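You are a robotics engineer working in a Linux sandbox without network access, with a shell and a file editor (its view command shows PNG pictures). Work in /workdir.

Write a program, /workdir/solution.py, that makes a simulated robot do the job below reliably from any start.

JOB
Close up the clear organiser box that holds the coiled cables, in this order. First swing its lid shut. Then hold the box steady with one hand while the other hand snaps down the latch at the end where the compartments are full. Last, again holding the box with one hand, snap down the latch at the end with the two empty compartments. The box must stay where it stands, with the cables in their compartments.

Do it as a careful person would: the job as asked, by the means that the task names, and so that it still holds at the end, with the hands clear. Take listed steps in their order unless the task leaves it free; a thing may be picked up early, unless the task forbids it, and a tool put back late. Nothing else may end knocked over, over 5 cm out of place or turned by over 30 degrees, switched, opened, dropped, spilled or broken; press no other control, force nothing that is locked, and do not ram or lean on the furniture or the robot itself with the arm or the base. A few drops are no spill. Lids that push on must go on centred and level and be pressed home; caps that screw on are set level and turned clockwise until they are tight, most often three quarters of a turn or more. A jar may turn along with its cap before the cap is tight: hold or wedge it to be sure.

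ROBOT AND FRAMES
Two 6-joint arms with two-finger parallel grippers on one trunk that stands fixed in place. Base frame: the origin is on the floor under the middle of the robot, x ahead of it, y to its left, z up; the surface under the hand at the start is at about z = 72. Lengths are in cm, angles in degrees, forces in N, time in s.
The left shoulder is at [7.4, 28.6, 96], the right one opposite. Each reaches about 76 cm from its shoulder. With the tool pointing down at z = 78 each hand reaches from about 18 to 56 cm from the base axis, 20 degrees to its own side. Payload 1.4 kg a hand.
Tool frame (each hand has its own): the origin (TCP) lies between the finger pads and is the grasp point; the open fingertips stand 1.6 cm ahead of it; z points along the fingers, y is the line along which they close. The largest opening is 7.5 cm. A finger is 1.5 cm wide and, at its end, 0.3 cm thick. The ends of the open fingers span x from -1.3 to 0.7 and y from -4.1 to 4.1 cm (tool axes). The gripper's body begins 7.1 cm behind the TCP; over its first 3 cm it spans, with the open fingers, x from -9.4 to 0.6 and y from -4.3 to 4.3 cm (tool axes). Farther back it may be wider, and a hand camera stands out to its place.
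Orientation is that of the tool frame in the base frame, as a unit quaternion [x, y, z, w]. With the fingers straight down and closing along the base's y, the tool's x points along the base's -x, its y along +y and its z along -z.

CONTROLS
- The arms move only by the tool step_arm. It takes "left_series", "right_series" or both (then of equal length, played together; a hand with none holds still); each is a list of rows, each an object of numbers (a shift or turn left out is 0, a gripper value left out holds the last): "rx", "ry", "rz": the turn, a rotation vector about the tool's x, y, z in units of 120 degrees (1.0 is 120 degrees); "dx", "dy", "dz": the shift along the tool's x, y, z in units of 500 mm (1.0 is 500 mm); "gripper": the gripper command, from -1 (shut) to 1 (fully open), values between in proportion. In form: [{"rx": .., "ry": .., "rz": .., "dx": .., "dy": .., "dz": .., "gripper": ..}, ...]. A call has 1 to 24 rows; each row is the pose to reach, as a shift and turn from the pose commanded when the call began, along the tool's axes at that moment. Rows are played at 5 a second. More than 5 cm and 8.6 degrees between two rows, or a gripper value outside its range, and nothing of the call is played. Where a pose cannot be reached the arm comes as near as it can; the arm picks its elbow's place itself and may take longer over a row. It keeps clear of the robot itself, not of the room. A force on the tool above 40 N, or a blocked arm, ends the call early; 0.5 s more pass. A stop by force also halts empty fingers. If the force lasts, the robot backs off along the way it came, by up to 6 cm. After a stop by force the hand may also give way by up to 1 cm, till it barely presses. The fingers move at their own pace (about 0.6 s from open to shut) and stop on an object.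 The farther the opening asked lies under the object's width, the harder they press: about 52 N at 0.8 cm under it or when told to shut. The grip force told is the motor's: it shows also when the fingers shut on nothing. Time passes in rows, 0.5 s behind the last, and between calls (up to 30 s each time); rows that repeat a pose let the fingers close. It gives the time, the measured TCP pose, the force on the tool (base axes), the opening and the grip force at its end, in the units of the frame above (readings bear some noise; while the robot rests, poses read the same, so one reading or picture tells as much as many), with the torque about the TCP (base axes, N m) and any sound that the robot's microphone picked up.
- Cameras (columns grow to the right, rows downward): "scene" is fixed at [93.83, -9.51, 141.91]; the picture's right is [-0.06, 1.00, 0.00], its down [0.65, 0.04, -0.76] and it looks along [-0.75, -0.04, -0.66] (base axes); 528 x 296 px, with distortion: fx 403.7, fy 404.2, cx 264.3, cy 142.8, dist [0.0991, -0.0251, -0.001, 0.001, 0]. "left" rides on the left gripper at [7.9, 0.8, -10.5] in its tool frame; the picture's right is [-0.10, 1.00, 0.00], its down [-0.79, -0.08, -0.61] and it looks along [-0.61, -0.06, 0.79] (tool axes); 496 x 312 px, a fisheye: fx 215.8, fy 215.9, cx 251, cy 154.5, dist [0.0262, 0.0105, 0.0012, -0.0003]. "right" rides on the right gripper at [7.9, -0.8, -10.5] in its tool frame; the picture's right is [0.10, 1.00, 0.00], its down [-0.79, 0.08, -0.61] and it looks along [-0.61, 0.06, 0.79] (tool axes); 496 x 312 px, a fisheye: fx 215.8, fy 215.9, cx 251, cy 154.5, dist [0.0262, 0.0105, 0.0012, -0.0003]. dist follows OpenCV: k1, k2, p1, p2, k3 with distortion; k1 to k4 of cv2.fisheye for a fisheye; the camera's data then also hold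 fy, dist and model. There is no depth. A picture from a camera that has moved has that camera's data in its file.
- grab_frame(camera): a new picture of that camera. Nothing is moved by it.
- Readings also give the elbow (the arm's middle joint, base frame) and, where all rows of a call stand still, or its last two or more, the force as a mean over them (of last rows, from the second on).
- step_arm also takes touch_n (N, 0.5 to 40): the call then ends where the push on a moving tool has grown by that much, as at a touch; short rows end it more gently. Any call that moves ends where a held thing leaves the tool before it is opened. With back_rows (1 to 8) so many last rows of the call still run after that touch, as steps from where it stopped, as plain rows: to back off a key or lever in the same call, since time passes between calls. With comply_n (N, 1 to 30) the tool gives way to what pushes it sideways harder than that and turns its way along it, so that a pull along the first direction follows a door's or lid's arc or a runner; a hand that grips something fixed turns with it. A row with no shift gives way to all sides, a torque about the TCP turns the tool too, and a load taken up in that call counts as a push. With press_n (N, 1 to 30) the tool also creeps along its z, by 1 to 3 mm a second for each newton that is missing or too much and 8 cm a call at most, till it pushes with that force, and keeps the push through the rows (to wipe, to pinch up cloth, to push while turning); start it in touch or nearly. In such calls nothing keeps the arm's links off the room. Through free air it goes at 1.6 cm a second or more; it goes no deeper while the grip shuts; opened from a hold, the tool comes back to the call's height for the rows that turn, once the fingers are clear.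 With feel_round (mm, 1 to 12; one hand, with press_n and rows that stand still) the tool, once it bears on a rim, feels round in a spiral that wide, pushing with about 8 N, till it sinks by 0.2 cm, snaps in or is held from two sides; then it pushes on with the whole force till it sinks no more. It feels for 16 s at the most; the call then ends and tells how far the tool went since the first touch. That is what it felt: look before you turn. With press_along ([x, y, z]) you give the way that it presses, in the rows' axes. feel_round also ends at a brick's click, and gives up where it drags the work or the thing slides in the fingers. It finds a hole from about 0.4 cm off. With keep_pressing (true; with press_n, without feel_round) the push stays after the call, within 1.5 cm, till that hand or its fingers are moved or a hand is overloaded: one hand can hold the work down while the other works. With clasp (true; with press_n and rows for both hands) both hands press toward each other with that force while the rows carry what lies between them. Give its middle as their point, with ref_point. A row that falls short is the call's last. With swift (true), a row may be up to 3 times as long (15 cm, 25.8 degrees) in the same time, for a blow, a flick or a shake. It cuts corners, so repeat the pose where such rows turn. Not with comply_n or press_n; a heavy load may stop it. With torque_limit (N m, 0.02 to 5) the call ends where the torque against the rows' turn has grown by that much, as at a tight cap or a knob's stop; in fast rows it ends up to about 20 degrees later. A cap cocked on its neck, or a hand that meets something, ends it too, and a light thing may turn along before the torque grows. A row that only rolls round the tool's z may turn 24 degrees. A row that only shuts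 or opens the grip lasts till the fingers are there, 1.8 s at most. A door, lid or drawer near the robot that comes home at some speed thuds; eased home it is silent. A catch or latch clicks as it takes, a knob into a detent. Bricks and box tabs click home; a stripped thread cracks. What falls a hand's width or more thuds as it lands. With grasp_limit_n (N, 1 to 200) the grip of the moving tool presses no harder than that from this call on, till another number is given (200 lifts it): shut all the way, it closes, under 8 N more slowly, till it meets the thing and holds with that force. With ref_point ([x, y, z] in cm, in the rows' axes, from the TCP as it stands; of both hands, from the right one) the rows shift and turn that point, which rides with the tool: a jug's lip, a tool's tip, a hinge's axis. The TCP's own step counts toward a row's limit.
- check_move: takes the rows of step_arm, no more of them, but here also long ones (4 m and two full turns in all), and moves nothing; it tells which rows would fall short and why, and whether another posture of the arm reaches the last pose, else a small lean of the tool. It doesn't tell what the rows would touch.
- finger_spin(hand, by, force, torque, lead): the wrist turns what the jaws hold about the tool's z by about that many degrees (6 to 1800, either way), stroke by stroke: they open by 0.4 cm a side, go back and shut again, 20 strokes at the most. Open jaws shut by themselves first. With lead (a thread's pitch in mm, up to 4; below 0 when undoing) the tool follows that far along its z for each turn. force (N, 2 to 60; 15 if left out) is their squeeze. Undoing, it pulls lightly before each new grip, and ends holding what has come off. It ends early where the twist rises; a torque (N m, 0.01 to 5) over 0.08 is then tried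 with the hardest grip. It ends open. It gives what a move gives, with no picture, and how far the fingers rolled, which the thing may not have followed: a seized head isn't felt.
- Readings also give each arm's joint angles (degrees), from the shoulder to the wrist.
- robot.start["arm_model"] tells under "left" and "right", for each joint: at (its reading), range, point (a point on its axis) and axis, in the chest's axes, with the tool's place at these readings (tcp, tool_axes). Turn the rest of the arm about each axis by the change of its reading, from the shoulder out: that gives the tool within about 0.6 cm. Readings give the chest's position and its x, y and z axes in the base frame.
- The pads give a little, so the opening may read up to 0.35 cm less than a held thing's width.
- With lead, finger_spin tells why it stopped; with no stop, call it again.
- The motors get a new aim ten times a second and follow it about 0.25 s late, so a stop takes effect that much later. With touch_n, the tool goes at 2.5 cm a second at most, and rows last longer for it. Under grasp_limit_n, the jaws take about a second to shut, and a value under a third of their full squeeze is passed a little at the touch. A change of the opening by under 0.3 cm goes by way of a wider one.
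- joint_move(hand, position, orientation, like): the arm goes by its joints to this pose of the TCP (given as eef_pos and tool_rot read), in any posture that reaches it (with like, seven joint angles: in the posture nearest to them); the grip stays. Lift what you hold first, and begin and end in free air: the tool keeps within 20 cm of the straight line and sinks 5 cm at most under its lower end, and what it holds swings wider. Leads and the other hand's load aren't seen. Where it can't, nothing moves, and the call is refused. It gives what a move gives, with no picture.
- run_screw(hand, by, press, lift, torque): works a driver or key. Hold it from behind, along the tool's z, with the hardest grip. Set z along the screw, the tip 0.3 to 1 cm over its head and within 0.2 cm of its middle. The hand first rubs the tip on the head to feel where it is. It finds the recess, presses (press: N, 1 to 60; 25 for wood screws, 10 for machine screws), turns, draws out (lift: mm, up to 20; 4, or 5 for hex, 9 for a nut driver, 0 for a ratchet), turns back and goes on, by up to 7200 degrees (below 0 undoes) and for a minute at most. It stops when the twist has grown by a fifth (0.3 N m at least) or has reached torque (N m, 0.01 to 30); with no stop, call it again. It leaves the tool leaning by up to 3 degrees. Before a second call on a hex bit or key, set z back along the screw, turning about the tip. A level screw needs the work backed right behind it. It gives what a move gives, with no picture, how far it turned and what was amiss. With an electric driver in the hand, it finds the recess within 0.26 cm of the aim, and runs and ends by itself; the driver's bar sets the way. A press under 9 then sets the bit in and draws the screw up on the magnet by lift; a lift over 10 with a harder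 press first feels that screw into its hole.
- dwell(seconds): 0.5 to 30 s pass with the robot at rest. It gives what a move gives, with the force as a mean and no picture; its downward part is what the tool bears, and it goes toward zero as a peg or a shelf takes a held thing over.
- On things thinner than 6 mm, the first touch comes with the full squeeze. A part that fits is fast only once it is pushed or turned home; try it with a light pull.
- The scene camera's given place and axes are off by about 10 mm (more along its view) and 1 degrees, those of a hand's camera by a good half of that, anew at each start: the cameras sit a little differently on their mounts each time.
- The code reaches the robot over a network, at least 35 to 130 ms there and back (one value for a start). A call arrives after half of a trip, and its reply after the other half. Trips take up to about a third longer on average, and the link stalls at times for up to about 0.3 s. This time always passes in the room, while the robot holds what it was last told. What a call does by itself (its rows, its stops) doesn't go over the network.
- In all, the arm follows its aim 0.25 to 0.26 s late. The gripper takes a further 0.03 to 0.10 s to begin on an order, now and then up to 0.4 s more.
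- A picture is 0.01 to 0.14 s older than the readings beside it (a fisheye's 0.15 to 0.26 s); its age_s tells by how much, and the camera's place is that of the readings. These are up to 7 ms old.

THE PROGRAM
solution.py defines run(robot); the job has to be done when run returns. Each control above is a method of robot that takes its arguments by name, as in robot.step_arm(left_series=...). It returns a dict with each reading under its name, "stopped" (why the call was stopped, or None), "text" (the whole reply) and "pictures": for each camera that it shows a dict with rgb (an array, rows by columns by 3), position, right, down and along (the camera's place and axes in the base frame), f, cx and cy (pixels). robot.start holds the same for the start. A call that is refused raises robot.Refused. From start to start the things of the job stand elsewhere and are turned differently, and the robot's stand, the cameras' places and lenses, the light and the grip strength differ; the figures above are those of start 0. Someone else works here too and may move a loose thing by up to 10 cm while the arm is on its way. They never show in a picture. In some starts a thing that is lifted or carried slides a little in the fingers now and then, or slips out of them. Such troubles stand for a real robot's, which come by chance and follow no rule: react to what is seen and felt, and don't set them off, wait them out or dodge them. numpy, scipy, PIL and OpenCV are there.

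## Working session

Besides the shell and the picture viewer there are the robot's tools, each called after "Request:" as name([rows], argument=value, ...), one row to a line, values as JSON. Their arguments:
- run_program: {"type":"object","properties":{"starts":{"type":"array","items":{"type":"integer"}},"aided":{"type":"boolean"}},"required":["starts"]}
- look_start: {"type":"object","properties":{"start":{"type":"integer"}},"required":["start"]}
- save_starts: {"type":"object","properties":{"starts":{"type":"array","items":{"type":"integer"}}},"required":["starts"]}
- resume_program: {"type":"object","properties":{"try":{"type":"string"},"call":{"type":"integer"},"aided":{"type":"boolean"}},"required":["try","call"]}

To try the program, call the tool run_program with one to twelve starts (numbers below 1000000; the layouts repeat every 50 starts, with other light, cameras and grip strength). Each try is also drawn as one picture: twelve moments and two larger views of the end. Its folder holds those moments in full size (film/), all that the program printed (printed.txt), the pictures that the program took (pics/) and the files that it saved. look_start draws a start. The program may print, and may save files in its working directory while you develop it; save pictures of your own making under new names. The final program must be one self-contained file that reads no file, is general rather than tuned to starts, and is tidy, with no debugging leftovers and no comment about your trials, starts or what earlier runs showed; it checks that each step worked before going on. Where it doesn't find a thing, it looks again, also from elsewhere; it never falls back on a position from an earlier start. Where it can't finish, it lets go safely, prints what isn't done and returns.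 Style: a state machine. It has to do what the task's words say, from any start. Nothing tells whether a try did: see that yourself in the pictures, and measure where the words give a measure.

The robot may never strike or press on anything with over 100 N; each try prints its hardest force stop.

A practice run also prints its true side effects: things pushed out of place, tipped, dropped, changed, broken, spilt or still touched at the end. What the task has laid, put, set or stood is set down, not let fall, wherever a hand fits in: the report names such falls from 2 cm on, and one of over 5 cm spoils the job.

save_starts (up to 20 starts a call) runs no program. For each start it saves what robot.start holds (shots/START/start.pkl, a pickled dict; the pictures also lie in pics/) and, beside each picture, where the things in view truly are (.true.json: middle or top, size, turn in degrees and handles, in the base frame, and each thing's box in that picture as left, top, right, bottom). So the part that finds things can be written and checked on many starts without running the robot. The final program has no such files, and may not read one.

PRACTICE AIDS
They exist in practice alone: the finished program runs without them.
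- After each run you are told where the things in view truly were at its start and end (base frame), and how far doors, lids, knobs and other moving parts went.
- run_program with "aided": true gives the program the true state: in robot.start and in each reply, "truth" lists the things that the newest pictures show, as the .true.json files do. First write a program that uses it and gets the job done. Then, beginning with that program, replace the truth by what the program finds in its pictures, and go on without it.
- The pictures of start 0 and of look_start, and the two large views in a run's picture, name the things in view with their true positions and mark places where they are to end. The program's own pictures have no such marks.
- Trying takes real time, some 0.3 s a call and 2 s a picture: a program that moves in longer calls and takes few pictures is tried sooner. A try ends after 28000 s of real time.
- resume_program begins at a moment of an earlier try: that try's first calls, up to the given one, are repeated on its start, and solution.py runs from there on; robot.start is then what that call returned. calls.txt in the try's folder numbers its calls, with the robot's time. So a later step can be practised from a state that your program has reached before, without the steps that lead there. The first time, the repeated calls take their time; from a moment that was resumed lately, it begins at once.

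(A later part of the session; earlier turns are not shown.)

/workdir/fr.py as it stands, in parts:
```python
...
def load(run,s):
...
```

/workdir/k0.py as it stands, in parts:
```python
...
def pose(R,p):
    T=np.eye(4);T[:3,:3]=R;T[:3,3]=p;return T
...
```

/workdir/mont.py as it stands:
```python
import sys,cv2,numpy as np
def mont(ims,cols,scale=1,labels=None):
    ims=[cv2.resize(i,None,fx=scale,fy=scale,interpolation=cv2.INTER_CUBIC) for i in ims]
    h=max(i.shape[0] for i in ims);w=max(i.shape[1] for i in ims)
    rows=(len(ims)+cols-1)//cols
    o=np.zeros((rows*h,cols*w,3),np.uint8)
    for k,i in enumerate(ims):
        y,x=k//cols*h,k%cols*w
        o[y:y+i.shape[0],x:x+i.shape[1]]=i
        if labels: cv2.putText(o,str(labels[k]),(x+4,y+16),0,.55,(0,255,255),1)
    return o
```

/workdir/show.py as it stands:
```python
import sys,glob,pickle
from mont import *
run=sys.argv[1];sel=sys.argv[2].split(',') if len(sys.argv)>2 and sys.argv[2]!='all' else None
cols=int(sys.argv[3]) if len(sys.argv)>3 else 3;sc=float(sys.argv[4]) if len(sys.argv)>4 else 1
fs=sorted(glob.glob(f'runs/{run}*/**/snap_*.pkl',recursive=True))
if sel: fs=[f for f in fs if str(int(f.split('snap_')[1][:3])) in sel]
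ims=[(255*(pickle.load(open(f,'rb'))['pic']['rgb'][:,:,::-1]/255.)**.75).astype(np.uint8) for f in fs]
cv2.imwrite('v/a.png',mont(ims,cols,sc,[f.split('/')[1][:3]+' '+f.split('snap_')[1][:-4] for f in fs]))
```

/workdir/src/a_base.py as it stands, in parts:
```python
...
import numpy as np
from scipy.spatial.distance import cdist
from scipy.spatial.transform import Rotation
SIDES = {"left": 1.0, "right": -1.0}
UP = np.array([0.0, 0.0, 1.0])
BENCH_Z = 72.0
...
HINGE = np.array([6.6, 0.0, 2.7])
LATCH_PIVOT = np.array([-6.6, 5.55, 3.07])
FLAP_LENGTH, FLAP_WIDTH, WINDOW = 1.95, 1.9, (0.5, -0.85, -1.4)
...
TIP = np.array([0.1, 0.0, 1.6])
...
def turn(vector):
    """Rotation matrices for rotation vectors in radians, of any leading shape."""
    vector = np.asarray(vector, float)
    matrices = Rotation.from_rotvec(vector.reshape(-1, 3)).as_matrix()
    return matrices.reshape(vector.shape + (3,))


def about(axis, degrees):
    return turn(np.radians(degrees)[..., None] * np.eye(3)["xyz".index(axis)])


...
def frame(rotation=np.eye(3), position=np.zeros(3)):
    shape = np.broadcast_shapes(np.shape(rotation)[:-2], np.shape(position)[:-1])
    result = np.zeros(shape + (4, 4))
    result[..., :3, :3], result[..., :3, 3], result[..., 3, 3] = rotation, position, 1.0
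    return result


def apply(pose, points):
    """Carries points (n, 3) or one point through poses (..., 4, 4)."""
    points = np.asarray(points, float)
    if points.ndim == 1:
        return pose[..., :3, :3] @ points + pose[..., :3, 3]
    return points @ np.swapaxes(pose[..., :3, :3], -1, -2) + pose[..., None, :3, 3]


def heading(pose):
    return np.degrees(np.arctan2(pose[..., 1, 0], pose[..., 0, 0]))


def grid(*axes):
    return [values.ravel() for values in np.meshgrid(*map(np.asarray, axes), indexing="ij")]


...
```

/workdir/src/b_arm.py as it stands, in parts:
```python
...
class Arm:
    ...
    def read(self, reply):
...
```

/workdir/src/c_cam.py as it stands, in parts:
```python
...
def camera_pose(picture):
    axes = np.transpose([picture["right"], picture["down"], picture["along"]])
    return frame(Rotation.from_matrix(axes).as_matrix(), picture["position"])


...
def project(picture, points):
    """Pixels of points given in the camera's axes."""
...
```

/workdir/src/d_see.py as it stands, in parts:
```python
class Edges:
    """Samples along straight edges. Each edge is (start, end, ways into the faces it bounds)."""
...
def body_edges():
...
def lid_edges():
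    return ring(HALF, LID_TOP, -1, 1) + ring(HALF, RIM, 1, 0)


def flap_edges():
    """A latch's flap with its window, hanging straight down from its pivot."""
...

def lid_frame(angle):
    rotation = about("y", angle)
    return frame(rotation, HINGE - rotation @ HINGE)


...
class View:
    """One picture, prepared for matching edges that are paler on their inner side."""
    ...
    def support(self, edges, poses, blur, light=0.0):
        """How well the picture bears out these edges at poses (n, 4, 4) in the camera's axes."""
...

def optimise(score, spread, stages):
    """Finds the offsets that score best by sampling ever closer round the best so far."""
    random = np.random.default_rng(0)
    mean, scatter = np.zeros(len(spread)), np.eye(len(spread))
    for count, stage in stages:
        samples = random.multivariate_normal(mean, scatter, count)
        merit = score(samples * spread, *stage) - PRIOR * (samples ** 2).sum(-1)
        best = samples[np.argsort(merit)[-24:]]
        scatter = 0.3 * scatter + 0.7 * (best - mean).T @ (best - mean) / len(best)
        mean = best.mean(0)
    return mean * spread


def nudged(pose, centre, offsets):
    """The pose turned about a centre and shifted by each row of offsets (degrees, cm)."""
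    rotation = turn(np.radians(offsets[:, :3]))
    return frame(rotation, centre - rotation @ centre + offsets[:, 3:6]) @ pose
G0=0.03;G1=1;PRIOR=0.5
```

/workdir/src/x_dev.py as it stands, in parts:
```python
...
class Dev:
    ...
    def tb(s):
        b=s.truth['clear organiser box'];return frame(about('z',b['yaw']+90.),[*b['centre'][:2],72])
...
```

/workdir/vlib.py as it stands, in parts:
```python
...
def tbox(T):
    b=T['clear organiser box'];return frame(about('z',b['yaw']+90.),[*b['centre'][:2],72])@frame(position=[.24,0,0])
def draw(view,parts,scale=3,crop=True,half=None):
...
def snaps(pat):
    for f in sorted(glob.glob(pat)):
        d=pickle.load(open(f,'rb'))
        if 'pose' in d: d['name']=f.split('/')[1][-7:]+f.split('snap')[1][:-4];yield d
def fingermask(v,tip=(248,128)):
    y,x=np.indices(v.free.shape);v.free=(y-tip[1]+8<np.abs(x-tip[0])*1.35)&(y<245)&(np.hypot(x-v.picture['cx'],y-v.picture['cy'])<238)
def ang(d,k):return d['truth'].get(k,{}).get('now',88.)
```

View /workdir/v/a.png

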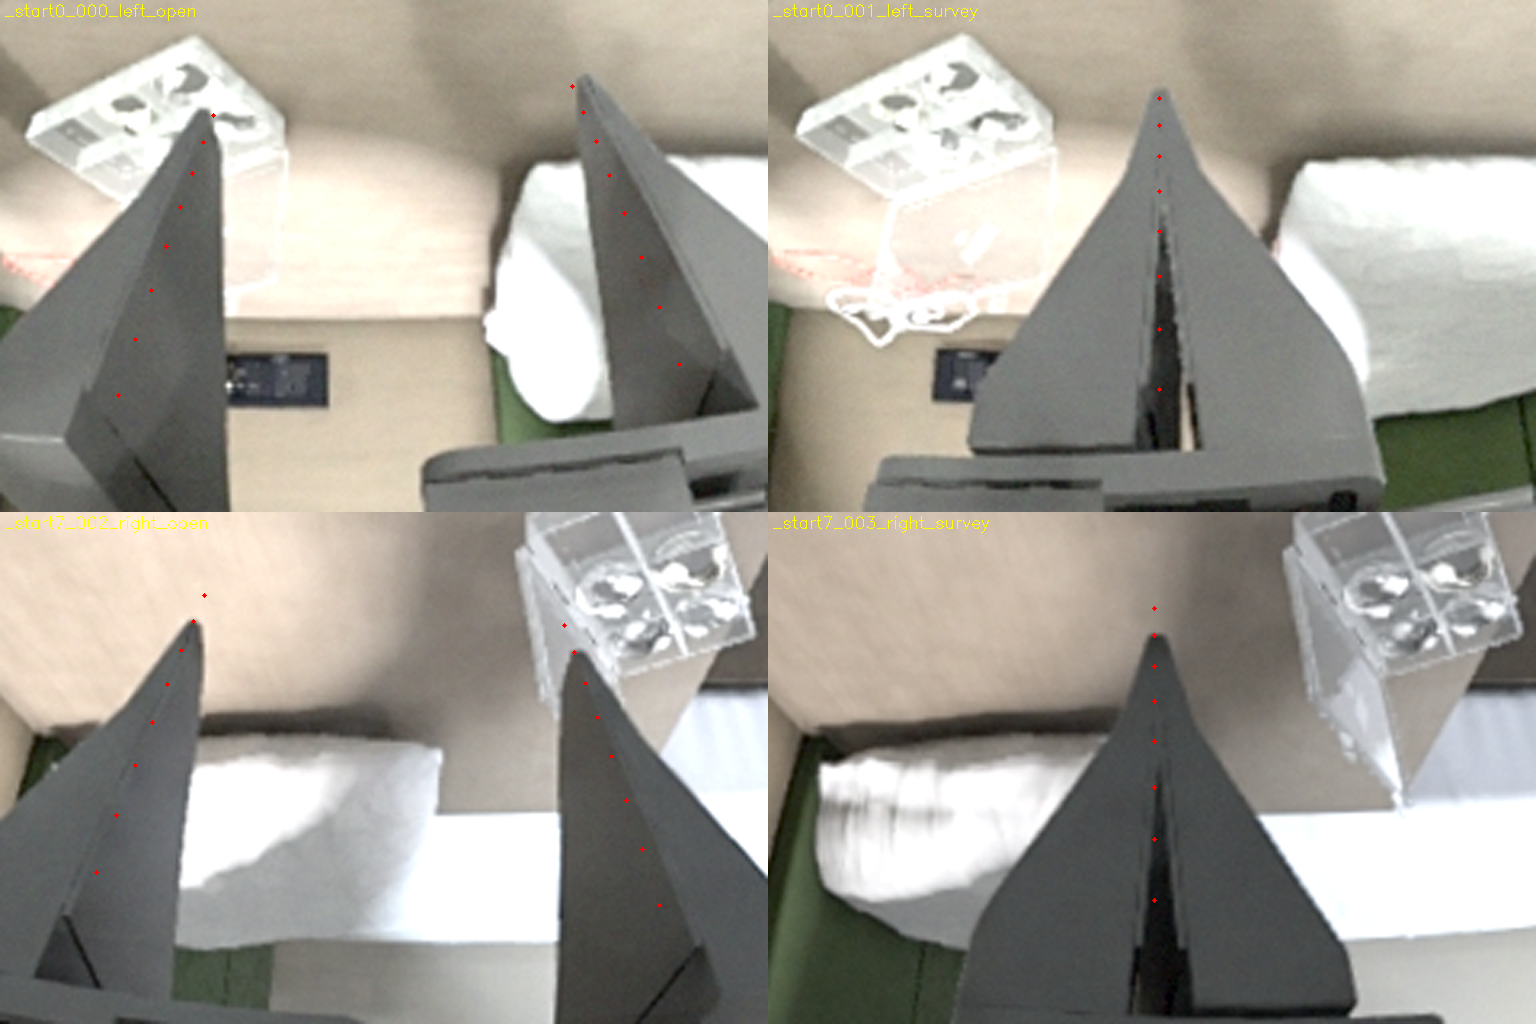

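```bash
cd /workdir; cat > t6.py <<'EOF'
exec(open('vlib.py').read())
G=dict(y0=.22,y1=.68,z1=-1.1,y2=2.5,x0=-.3,x1=-7.,X=.5,zt=1.6)
try: G.update(pickle.load(open('v/G.pkl','rb')))
except Exception: pass
def fingers(G,opening):
    E=[]
    for s in(-1,1):
        P=lambda x,y,z:[x,s*(y+opening/2),z]
        a,b,c=P(G['X'],G['y0'],G['zt']),P(G['X'],G['y1'],G['z1']),P(G['X'],G['y2'],-4.5)
        E+=[(a,b,[0,-s,0]),(b,c,[0,-s,0]),(P(G['x0'],0,1.6),P(G['x1'],0,-5),[1,0,0]),(a,P(G['X'],0,G['zt']),-UP)]
    return Edges(E,.2)
V=[]
for s in range(40):
    st=pickle.load(open(f'shots/{s}/start.pkl','rb'))
    for side in SIDES:
        v=View(st['pictures'][side]);pose=frame(Rotation.from_quat(st[side+'_tool_rot']).as_matrix(),st[side+'_eef_pos'])
        v.T=np.linalg.inv(v.camera)@pose;v.op=7.5;v.name=f'{s}{side}';V.append(v);v.o=None
        if abs(st[side+'_gripper_width']-7.5)>.2:print(v.name,st[side+'_gripper_width'])
PRIOR=.1;LI=-3.
for it in range(int(sys.argv[1])):
    E=fingers(G,7.5)
    for v in V:
        f=lambda o,b:v.support(E,nudged(v.T,np.zeros(3),o),b,LI)
        v.o=optimise(f,np.array([.5,.5,.5,.35,.35,.35]),[(500,(4.,))]+[(150,(4.,))]*3+[(150,(2.,))]*4+[(120,(1.,))]*10)
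        v.P=nudged(v.T,np.zeros(3),v.o[None]);v.s=v.support(E,v.P,1.,LI)[0];v.d=apply(np.linalg.inv(v.T)@v.P[0],TIP)-TIP
    O=np.array([v.o for v in V]);Dd=np.array([v.d for v in V]);print('mean',O.mean(0),'sd',O.std(0),'tip',Dd.mean(0),Dd.std(0),np.sort([v.s for v in V])[[0,1,2,3,40,-1]])
    m=O.mean(0)
    for v in V: v.P=nudged(v.T,np.zeros(3),(v.o-m)[None])
    if it==int(sys.argv[1])-1:break
    from scipy.optimize import minimize
    ks=[k for k in G if k!='zt']
    def cost(x):
        E=fingers({**G,**dict(zip(ks,x))},7.5);return -np.mean([v.support(E,v.P,1.,LI)[0] for v in V[::2]+V[1::6]])/len(E.points)*100
    x0=np.array([G[k] for k in ks]);r=minimize(cost,x0,method='Nelder-Mead',options=dict(maxfev=500,initial_simplex=np.r_[[x0],x0+.15*np.eye(len(ks))]))
    G.update(zip(ks,np.round(r.x,2).tolist()));print(G,r.fun)
pickle.dump(G,open('v/G.pkl','wb'))
for v in V: v.P=nudged(v.T,np.zeros(3),v.o[None])
S=sorted(V,key=lambda v:v.s);S=S[:4]+S[40:42]
cv2.imwrite('v/a.png',mont([draw(v,[(E,v.P[0])],2.2,half=120) for v in S],3,1,[v.name for v in S]))
EOF
time python t6.py 4
```

```text
mean [ 0.11 -0.01 -0.02 -0.05  0.21 -0.47] sd [0.3  0.18 0.42 0.32 0.37 0.58] tip [ 0.14 -0.05 -0.48] [0.46 0.34 0.54] [18.72 18.94 19.24 19.64 23.69 25.58]
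{'y0': 0.25, 'y1': 0.77, 'z1': -1.24, 'y2': 2.22, 'x0': -0.53, 'x1': -5.0, 'X': 0.53, 'zt': 1.6} -16.46698851375686
mean [ 0.04 -0.06 -0.05 -0.04 -0.01  0.04] sd [0.23 0.17 0.22 0.31 0.37 0.53] tip [-0.01 -0.06  0.05] [0.45 0.34 0.49] [19.01 19.59 20.53 20.76 26.08 27.27]
{'y0': 0.25, 'y1': 0.76, 'z1': -1.22, 'y2': 2.19, 'x0': -0.59, 'x1': -4.93, 'X': 0.54, 'zt': 1.6} -16.689091245738112
mean [ 0.02 -0.06 -0.05 -0.04 -0.02  0.04] sd [0.23 0.18 0.23 0.31 0.37 0.53] tip [-0.01 -0.06  0.05] [0.45 0.34 0.49] [18.73 19.33 20.26 20.58 25.77 26.97]
{'y0': 0.24, 'y1': 0.73, 'z1': -1.21, 'y2': 2.16, 'x0': -0.64, 'x1': -4.88, 'X': 0.56, 'zt': 1.6} -16.66401679191796
mean [ 0.   -0.07 -0.04 -0.04 -0.02  0.03] sd [0.23 0.18 0.23 0.31 0.37 0.53] tip [-0.01 -0.06  0.03] [0.45 0.34 0.49] [18.76 19.4  20.23 20.56 25.76 27.02]
real	0m57.466s
user	0m42.080s
sys	0m8.516s
```

View /workdir/v/a.png

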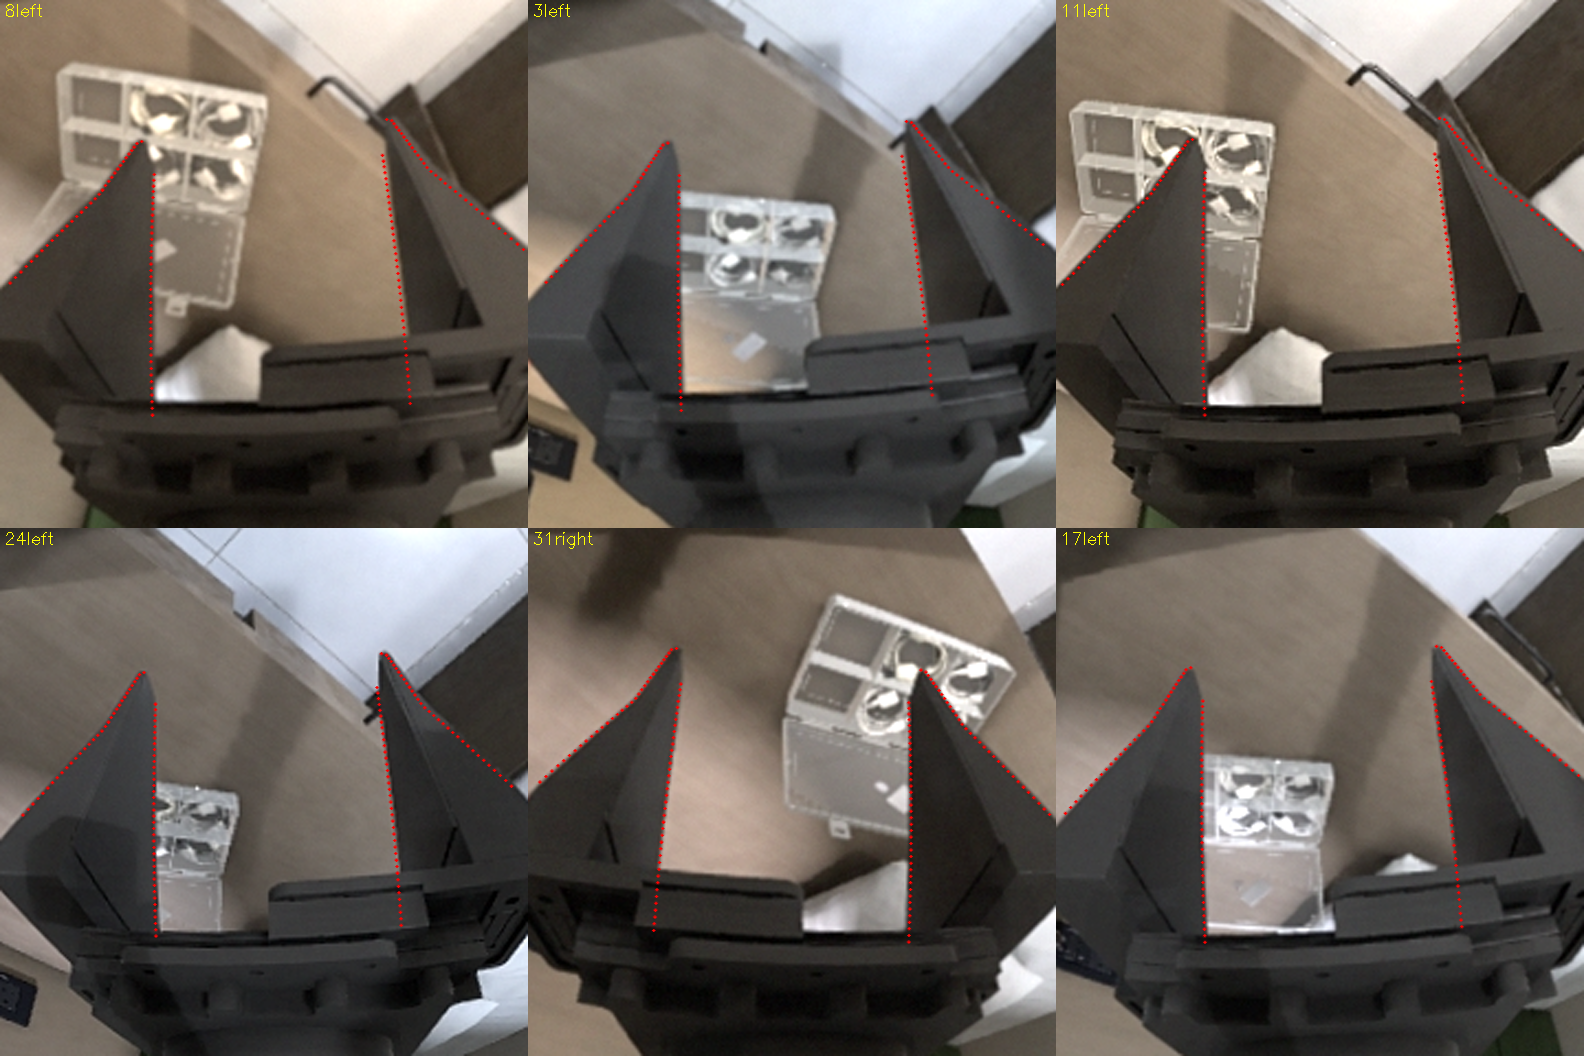

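```bash
cd /workdir; python - <<'EOF'
s=open('src/d_see.py').read()
s=s.replace('''def lid_frame''','''def finger_edges(opening):
    """The outline of the fingers as the hand's own camera sees it, in the tool frame."""
    edges = []
    for side in (-1, 1):
        def corner(x, y, z):
            return [x, side * (y + opening / 2), z]
        tip, kink = corner(0.55, 0.25, 1.6), corner(0.55, 0.75, -1.2)
        edges += [(corner(0.55, 0, 1.6), tip, -UP), (tip, kink, [0, -side, 0]),
                  (kink, corner(0.55, 2.18, -4.5), [0, -side, 0]),
                  (corner(-0.95, 0, 1.05), corner(-3.6, 0, -3.0), [1, 0, 0])]
    return edges


def lid_frame''')
s=s.replace("def optimise(score, spread, stages):","def optimise(score, spread, stages, caution=0.5):").replace("- PRIOR *","- caution *").replace(";PRIOR=0.5","")
open('src/d_see.py','w').write(s)
EOF
cat >> vlib.py <<'EOF'
def calib(pic,pose,opening=7.5,sp=(.5,.5,.5,.45,.45,.45)):
    v=View(pic);T=np.linalg.inv(v.camera)@pose;E=Edges(finger_edges(opening),.2)
    o=optimise(lambda o,b:v.support(E,nudged(T,np.zeros(3),o),b,-3.),np.array(sp),[(500,(4.,))]+[(150,(4.,))]*3+[(150,(2.,))]*4+[(120,(1.,))]*10,.1)
    P=nudged(T,np.zeros(3),o[None]);return P[0],v.support(E,P,1.,-3.)[0],v,E
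def startcal(s,side):
    st=pickle.load(open(f'shots/{s}/start.pkl','rb'))
    return calib(st['pictures'][side],frame(Rotation.from_quat(st[side+'_tool_rot']).as_matrix(),st[side+'_eef_pos']))
EOF
cat > t7.py <<'EOF'
exec(open('vlib.py').read())
ims=[]
for r in sorted(glob.glob('runs/01[12]*')):
    s=int(r.split('start')[1])
    for d in snaps(r+'/snap_*open.pkl'):
        side=d['cam'];P,sc,v,E=calib(d['pic'],d['pose'][side]);o=f"{s} {side} {apply(P,TIP)} {sc:.1f}"
        if s<40: P2,sc2,_,_=startcal(s,side);o+=f" start-park {apply(P2,TIP)-apply(P,TIP)} {sc2:.1f}"
        print(o)
        d2=next(snaps(r+f'/snap_*{side}_survey.pkl'))
        ims.append(draw(View(d2['pic']),[(Edges(finger_edges(0)[:2]+finger_edges(0)[4:6],.3),P)],4,half=24))
cv2.imwrite('v/a.png',mont(ims,8,1))
EOF
python t7.py
```

```text
14 left [ 0.15 -0.46 14.29] 19.3 start-park [-0.05 -0.01  0.19] 20.0
14 right [-0.05 -0.88 14.18] 19.3 start-park [ 0.05 -0.12  0.35] 20.0
3 left [ 0.17 -1.71 14.87] 20.0 start-park [-0.1  -0.03  0.37] 16.3
3 right [-0.48 -1.33 14.96] 19.9 start-park [ 0.02 -0.1   0.11] 21.8
0 left [ 0.11 -1.36 13.96] 18.8 start-park [ 0.01  0.03 -0.07] 22.0
0 right [-0.76 -1.56 13.35] 21.7 start-park [ 0.04 -0.09  0.22] 22.1
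15 left [ 0.42 -0.95 14.29] 19.1 start-park [-0.02 -0.08  0.23] 21.2
15 right [ 0.07 -0.32 14.08] 17.8 start-park [ 0.03 -0.04  0.21] 20.0
19 left [-0.01 -0.92 14.55] 18.3 start-park [-0.14  0.07  0.21] 17.5
19 right [-0.23 -1.01 14.31] 21.6 start-park [ 0.01 -0.02  0.06] 21.6
32 left [ 0.06 -1.32 13.9 ] 19.7 start-park [-0.01 -0.04  0.22] 19.1
32 right [-0.31 -1.55 14.35] 21.6 start-park [ 0.02 -0.01  0.07] 22.5
52 left [-0.37 -0.53 14.02] 16.4
52 right [ 0.66 -0.6  15.01] 18.8
7 left [-0.37 -1.52 14.44] 18.2 start-park [ 0.01  0.12 -0.23] 21.8
7 right [-0.04 -0.83 13.95] 18.5 start-park [ 0.01  0.1  -0.02] 22.2
```

View /workdir/v/a.png

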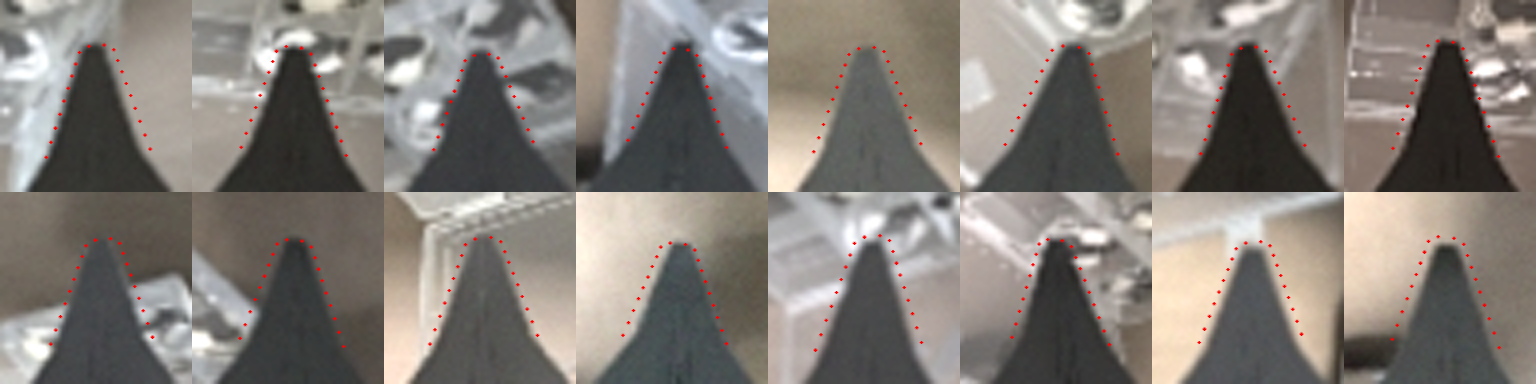

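```bash
cd /workdir; python - <<'EOF'
s=open('src/d_see.py').read()
i=s.index('def lid_frame')
s=s[:i]+'''BODY, LID, FLAP = Edges(body_edges(), 1.0), Edges(lid_edges(), 1.0), Edges(flap_edges(), 0.2)
ROUGH_BODY, ROUGH_LID = Edges(body_edges(), 3.3), Edges(lid_edges(), 3.3)


def lid_frame(angle):
    rotation = about("y", angle)
    return frame(rotation, HINGE - rotation @ HINGE)


def flap_frame(end, angle):
    return frame(about("y", angle), LATCH_PIVOT * [1, end, 1])


class View:
    """One picture, prepared for matching edges that are greyer on their inner side."""

    def __init__(self, picture, camera=None, free=None):
        self.picture = picture
        self.camera = camera_pose(picture) if camera is None else camera
        red, green, blue = np.log(np.float32(picture["rgb"]) + 6).transpose(2, 0, 1)
        self.greyness, self.brightness = green + blue - 2 * red, green
        self.free = np.ones(green.shape, bool) if free is None else free
        self.slopes = {}

    def sample(self, image, points):
        """An image's values at points (n, m, 3) given in the camera's axes; 0 outside it."""
        pixels = np.float32(project(self.picture, points))
        return cv2.remap(np.float32(image), pixels, None, cv2.INTER_LINEAR)

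    def slope(self, blur, light):
        """Gradients of greyness plus a share of brightness, cut off softly at length 1."""
        if (blur, light) not in self.slopes:
            free = np.float32(self.free)
            smooth, weight = (cv2.GaussianBlur(image, (0, 0), blur) for image in
                              ((self.greyness + light * self.brightness) * free, free))
            slope = np.dstack(np.gradient(smooth / (weight + 1e-6))[::-1]) * np.hypot(blur, 1.0)
            slope /= np.hypot(np.linalg.norm(slope, axis=-1, keepdims=True), 0.03 * (1 + abs(light)))
            self.slopes[blur, light] = np.float32(np.dstack([slope, free]) * free[..., None])
        return self.slopes[blur, light]

    def support(self, edges, poses, blur, light):
        """For poses (n, 4, 4) in the camera's axes: the edge length borne out, and that in view.

        Each clear face makes the picture paler, so an edge counts once for each face that
        begins at it, with the sign of the side on which that face appears.
        """
        pairs = project(self.picture, np.float32(apply(poses, edges.pairs)))
        pixels, ahead = np.split(pairs, 2, axis=1)
        slope = cv2.remap(self.slope(blur, light), pixels.copy(), None, cv2.INTER_LINEAR)
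        dx, dy = np.moveaxis(ahead - pixels, -1, 0)
        across = (slope[..., 0] * dy - slope[..., 1] * dx) / (np.hypot(dx, dy) + 1e-6)
        eye = -np.einsum("nij,ni->nj", poses[:, :3, :3], poses[:, :3, 3])
        faces = np.sign(edges.levels - eye @ edges.normals.T)
        layers = (faces[:, 0::2] + faces[:, 1::2]) * edges.spacing
        return np.sum([layers * across * np.abs(across), np.abs(layers) * slope[..., 2]], -1)


def optimise(score, spread, stages, caution):
    """Finds the offsets that score best by sampling ever closer round the best so far."""
    random = np.random.default_rng(0)
    mean, scatter = np.zeros(len(spread)), np.eye(len(spread))
    for count, *stage in stages:
        samples = random.multivariate_normal(mean, scatter, count)
        merit = score(samples * spread, *stage)[0] - caution * (samples ** 2).sum(-1)
        best = samples[np.argsort(merit)[-24:]]
        scatter = 0.3 * scatter + 0.7 * (best - mean).T @ (best - mean) / len(best)
        mean = best.mean(0)
    found, in_view = score(mean[None] * spread, *stage)[:, 0]
    return mean * spread, found, in_view


def nudged(pose, centre, offsets):
    """The pose turned about a centre and shifted by each row of offsets (degrees, cm)."""
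    rotation = turn(np.radians(offsets[..., :3]))
    return frame(rotation, centre - rotation @ centre + offsets[..., 3:6]) @ pose


def find_mount(pictures, nominal, opening):
    """The hand camera's pose in the tool frame, from where the open fingers appear."""
    fingers, views = Edges(finger_edges(opening), 0.2), [View(picture) for picture in pictures]

    def score(offsets, blur):
        tools = np.linalg.inv(nominal) @ nudged(np.eye(4), np.zeros(3), offsets)
        return sum(view.support(fingers, tools, blur, -3.0) for view in views)

    stages = [(600, 4.0)] + [(150, 4.0)] * 3 + [(150, 2.0)] * 4 + [(120, 1.0)] * 10
    offsets, _, _ = optimise(score, np.repeat([0.5, 0.45], 3), stages, 0.1 * len(views))
    return np.linalg.inv(nudged(np.eye(4), np.zeros(3), offsets)) @ nominal


def clear_of_fingers(picture, mount):
    """The pixels of a hand camera that show neither its shut fingers nor the lens's rim."""
    half = np.array([[0.55, 0.45, 1.9], [0.55, 0.95, -1.2], [0.55, 2.4, -4.5], [0.55, 2.7, -6.0],
                     [0.55, 4.6, -6.0], [0.55, 4.6, -9.0], [2.0, 3.0, -11.0]])
    outline = project(picture, apply(np.linalg.inv(mount), [*half, *half[::-1] * [1, -1, 1]]))
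    mask = np.zeros(picture["rgb"].shape[:2], np.uint8)
    cv2.circle(mask, (round(picture["cx"]), round(picture["cy"])), 238, 1, -1)
    cv2.fillPoly(mask, [np.int32(outline.round())], 0)
    return mask > 0


class Sighting:
    """The box fitted to one view, starting from a guess of its pose in the base frame."""

    WIDE = [(1500, 4.0, 0.0)] + [(250, 4.0, 0.0)] * 5 + [(200, 2.0, 0.0)] * 6
    FINE = [(200, 1.5, 0.5)] * 5 + [(150, 1.0, 0.5)] * 12

    def __init__(self, view, guess, centre, degrees, distance, lid, flaps):
        self.view, self.flaps = view, flaps
        to_camera = np.linalg.inv(view.camera)

        def score(offsets, blur, light):
            poses = to_camera @ nudged(guess, centre, offsets)
            return self.support(poses, lid + offsets[:, 6], blur, light)

        spread = np.array([degrees] * 3 + [distance] * 3 + [3.0 if lid > 20 else 0.2])
        stages = self.WIDE + self.FINE if distance > 0.5 else self.FINE
        offsets, self.found, in_view = optimise(score, spread, stages, 0.5)
        self.pose, self.lid = nudged(guess, centre, offsets), lid + offsets[6]
        self.quality = self.found / max(in_view, 150.0)

    def support(self, poses, lid, blur, light):
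        lids = poses @ lid_frame(lid)
        total = self.view.support(BODY, poses, blur, light) + self.view.support(LID, lids, blur, light)
        for end, angle in self.flaps.items() if blur < 2 else ():
            total += 2 * self.view.support(FLAP, lids @ flap_frame(end, angle), blur, light)
        return total

    def flap_angle(self, end):
        angles = np.arange(0.0, 111.0, 2.0)
        lid = np.linalg.inv(self.view.camera) @ self.pose @ lid_frame(self.lid)
        return angles[self.view.support(FLAP, lid @ flap_frame(end, angles), 1.0, 0.5)[0].argmax()]

    def clutter(self, end):
        """How much fine pattern the two compartments at one end show."""
        image = self.view.brightness
        pattern = np.abs(cv2.GaussianBlur(image, (0, 0), 0.8) - cv2.GaussianBlur(image, (0, 0), 2.0))
        x, y = grid(np.r_[-4.9:-1.4:0.5, 1.4:4.9:0.5], np.r_[5:8.6:0.5] * end)
        points = apply(np.linalg.inv(self.view.camera) @ self.pose, np.c_[x, y, np.ones_like(x)])
        free = self.view.sample(self.view.free, points[None])
        return np.array([(self.view.sample(pattern, points[None]) * free).sum(), free.sum()])


def search_bench(views):
    """Tries the box all over the bench, its lid shut, upright or flat. Gives sightings of it."""
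    axes = np.arange(27.0, 82.0, 1.5), np.arange(-33.0, 34.0, 1.5), np.arange(-75.0, 76.0, 7.5)
    x, y, turned = grid(*axes)
    boxes = frame(about("z", turned), np.c_[x, y, np.full_like(x, BENCH_Z)])
    scores = []
    for view in views:
        batches = np.array_split(np.linalg.inv(view.camera) @ boxes, 40)
        body, *lids = (
            np.concatenate([view.support(edges, poses @ part, 3.0, 0.0)[0] for poses in batches])
            for edges, part in [(ROUGH_BODY, np.eye(4)), *((ROUGH_LID, lid_frame(a)) for a in LID_STATES)])
        scores.append(np.maximum(0, body + np.max(lids, 0)).reshape([len(axis) for axis in axes]))
    votes = sum(maximum_filter(score, (5, 5, 3)) ** 3 for score in scores).ravel()
    best = (votes + 0.01 * sum(scores).ravel() ** 3).argmax()
    near = (np.hypot(x - x[best], y - y[best]) < 5) & (np.abs(turned - turned[best]) < 10)
    guesses = [boxes[np.where(near, score.ravel(), -1).argmax()] for score in scores]
    options = [[Sighting(view, guess, guess[:3, 3], 2.0, 0.8, lid, {})
                for view, guess in zip(views, guesses)] for lid in LID_STATES]
    return max(options, key=lambda sightings: sum(max(0, s.found) ** 2 for s in sightings))
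'''
open('src/d_see.py','w').write(s)
s=open('src/a_base.py').read()
s=s.replace("from scipy.spatial.distance","from scipy.ndimage import maximum_filter\nfrom scipy.spatial.distance").replace("LATCH_PIVOT =","LID_STATES = (0.0, 86.0, 188.0)\nLATCH_PIVOT =")
open('src/a_base.py','w').write(s)
s=open('vlib.py').read();s=s[:s.index('def fingermask')]+'''def ang(d,k):return d['truth'].get(k,{}).get('now',88.)
def mounts(run):
    M={}
    for d in snaps(run+'/snap_*open.pkl'):
        m=find_mount([d['pic']],np.linalg.inv(d['pose'][d['cam']])@camera_pose(d['pic']),7.5);M[d['cam']]=m,clear_of_fingers(d['pic'],m)
    return M
def mkview(d,M):
    if d['cam']=='scene':return View(d['pic'])
    m,free=M[d['cam']];return View(d['pic'],d['pose'][d['cam']]@m,free)
def drawS(S,scale=2,half=100):
    P=np.linalg.inv(S.view.camera)@S.pose;L=P@lid_frame(S.lid)
    return draw(S.view,[(BODY,P),(LID,L)]+[(FLAP,L@flap_frame(e,a)) for e,a in S.flaps.items()],scale,half=half)
'''
open('vlib.py','w').write(s)
EOF
cat > t8.py <<'EOF'
exec(open('vlib.py').read())
for r in sorted(glob.glob('runs/01[12]*')):
    M=mounts(r)
    for tag in('survey','shut'):
        D=list(snaps(r+f'/snap_*{tag}.pkl'));t0=time.time();S=search_bench([mkview(d,M) for d in D]);tb=tbox(D[-1]['truth'])
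        print(r[-7:],tag,ang(D[-1],'organiser box lid'),round(time.time()-t0,1),' | '.join(f"{d['cam'][0]} {s.pose[:3,3]-tb[:3,3]} h{heading(s.pose)-heading(tb):.0f} lid{s.lid:.0f} {s.found:.0f} q{s.quality:.2f} c{np.divide(*s.clutter(1))/np.divide(*s.clutter(-1)):.1f}" for d,s in zip(D,S)))
m,free=M['left'];d=next(snaps(r+'/snap_*approach.pkl'));im=d['pic']['rgb'][:,:,::-1].copy();im[~free,2]+=60;cv2.imwrite('v/a.png',im)
EOF
python t8.py 2>&1 | grep -v Warn
```

```text
start14 survey 86.2 8.8 l [ 0.79 -1.21 -0.56] h-2 lid86 93 q0.39 c3.4 | r [ 1.6  -0.46  0.32] h-0 lid83 105 q0.47 c2.7 | s [-0.05  0.87 -0.17] h-0 lid87 197 q0.58 c5.1
start14 shut -0.0 8.7 s [-0.07  0.76  0.  ] h0 lid-0 152 q0.45 c2.9 | l [ 0.16 -0.5   0.31] h-2 lid-0 122 q0.38 c2.4 | r [ 1.2  -0.62  0.58] h-1 lid-0 124 q0.40 c1.7
_start3 survey 86.3 8.0 l [ 1.59 -1.58  0.38] h1 lid85 117 q0.54 c1.4 | r [-1.02 -1.74 -2.3 ] h-3 lid83 132 q0.53 c1.7 | s [ 0.54 -0.45  0.53] h-1 lid90 189 q0.52 c2.2
_start3 shut -0.0 8.5 s [ 0.37 -0.39  0.25] h0 lid-0 143 q0.42 c4.3 | l [ 1.87 -1.66  0.48] h0 lid-0 120 q0.46 c1.1 | r [-1.   -1.87 -1.83] h-3 lid-0 132 q0.42 c1.4
_start0 survey 86.3 8.7 l [ 0.72  0.66 -0.71] h1 lid84 127 q0.39 c2.6 | r [0.82 0.66 0.28] h-3 lid85 162 q0.54 c6.5 | s [-0.44 -2.38  0.37] h1 lid88 221 q0.65 c1.7
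_start0 shut -0.0 8.6 s [-0.71 -2.32 -0.04] h0 lid-0 166 q0.49 c3.6 | l [ 0.58  0.68 -0.66] h1 lid-0 133 q0.39 c1.8 | r [0.91 0.47 0.63] h-5 lid-0 143 q0.44 c2.6
start15 survey 86.4 8.2 l [0.7  0.58 0.66] h2 lid0 101 q0.38 c4.1 | r [2.31 1.14 1.9 ] h2 lid0 132 q0.43 c4.3 | s [ 1.88  0.61 -1.11] h-6 lid0 37 q0.11 c1.0
start15 shut -0.0 9.5 s [ 0.08 -0.41  0.26] h-1 lid0 49 q0.15 c0.8 | l [ 1.27 -0.01 -0.08] h2 lid-0 95 q0.35 c3.0 | r [2.46 1.31 1.57] h2 lid-0 136 q0.44 c2.5
start19 survey 86.2 9.0 l [ 1.67 -4.64  0.9 ] h-5 lid86 65 q0.43 c3.4 | r [ 5.79 -0.82  1.28] h-8 lid92 73 q0.32 c3.8 | s [ 1.91 -3.52 -0.09] h0 lid86 178 q0.53 c5.3
start19 shut 188.4 9.2 s [ 1.87 -2.77  0.65] h1 lid189 178 q0.53 c5.7 | l [ 1.73 -4.6   0.95] h-4 lid188 75 q0.50 c3.4 | r [ 7.31 -0.18  1.46] h-6 lid188 111 q0.42 c3.1
start32 survey 86.3 7.8 l [0.46 0.08 0.14] h1 lid83 142 q0.54 c3.0 | r [ 2.09 -0.97 -2.17] h-5 lid84 143 q0.42 c2.8 | s [-1.76  1.39 -1.6 ] h-0 lid84 193 q0.57 c3.4
start32 shut -0.0 8.8 s [-1.91  1.92 -0.75] h0 lid-0 158 q0.47 c2.7 | l [0.37 0.17 0.08] h1 lid-0 157 q0.46 c2.4 | r [ 1.09 -2.84 -0.69] h-6 lid-0 135 q0.40 c2.0
start52 survey 86.3 8.9 l [-1.25 -0.54 -0.61] h0 lid85 120 q0.45 c2.8 | r [-2.04  0.51 -1.34] h2 lid86 126 q0.54 c2.1 | s [ 0.01  0.04 -1.45] h-0 lid88 187 q0.55 c2.9
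start52 shut -0.0 9.7 s [ 0.08  0.09 -1.31] h-1 lid-0 143 q0.42 c2.4 | l [-1.37 -0.45 -0.57] h-1 lid-0 127 q0.43 c1.9 | r [-2.48 -0.27 -0.97] h3 lid-0 111 q0.40 c1.8
_start7 survey 86.1 9.5 l [-4.5   1.49 -2.6 ] h-4 lid84 155 q0.46 c2.3 | r [-0.03 -0.54 -0.11] h-1 lid85 163 q0.48 c3.7 | s [ 0.79 -2.1  -1.67] h-1 lid84 182 q0.54 c2.8
_start7 shut -0.0 10.7 s [ 0.74 -1.13 -0.74] h-1 lid-0 144 q0.43 c1.9 | l [-4.73  1.64 -2.34] h-4 lid-0 145 q0.43 c1.8 | r [-0.17 -1.09  0.31] h-1 lid-0 159 q0.42 c2.2
```

View /workdir/v/a.png

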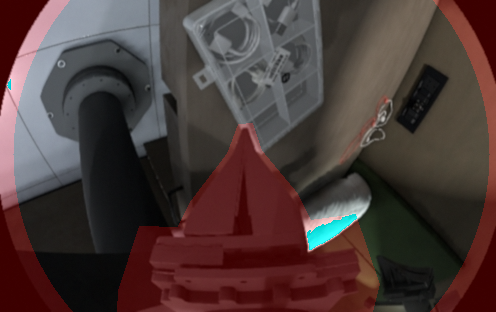

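```bash
cd /workdir; python show.py 012_start15 1,3,4,8,9,7 3 1
```

```text
(no output)
```

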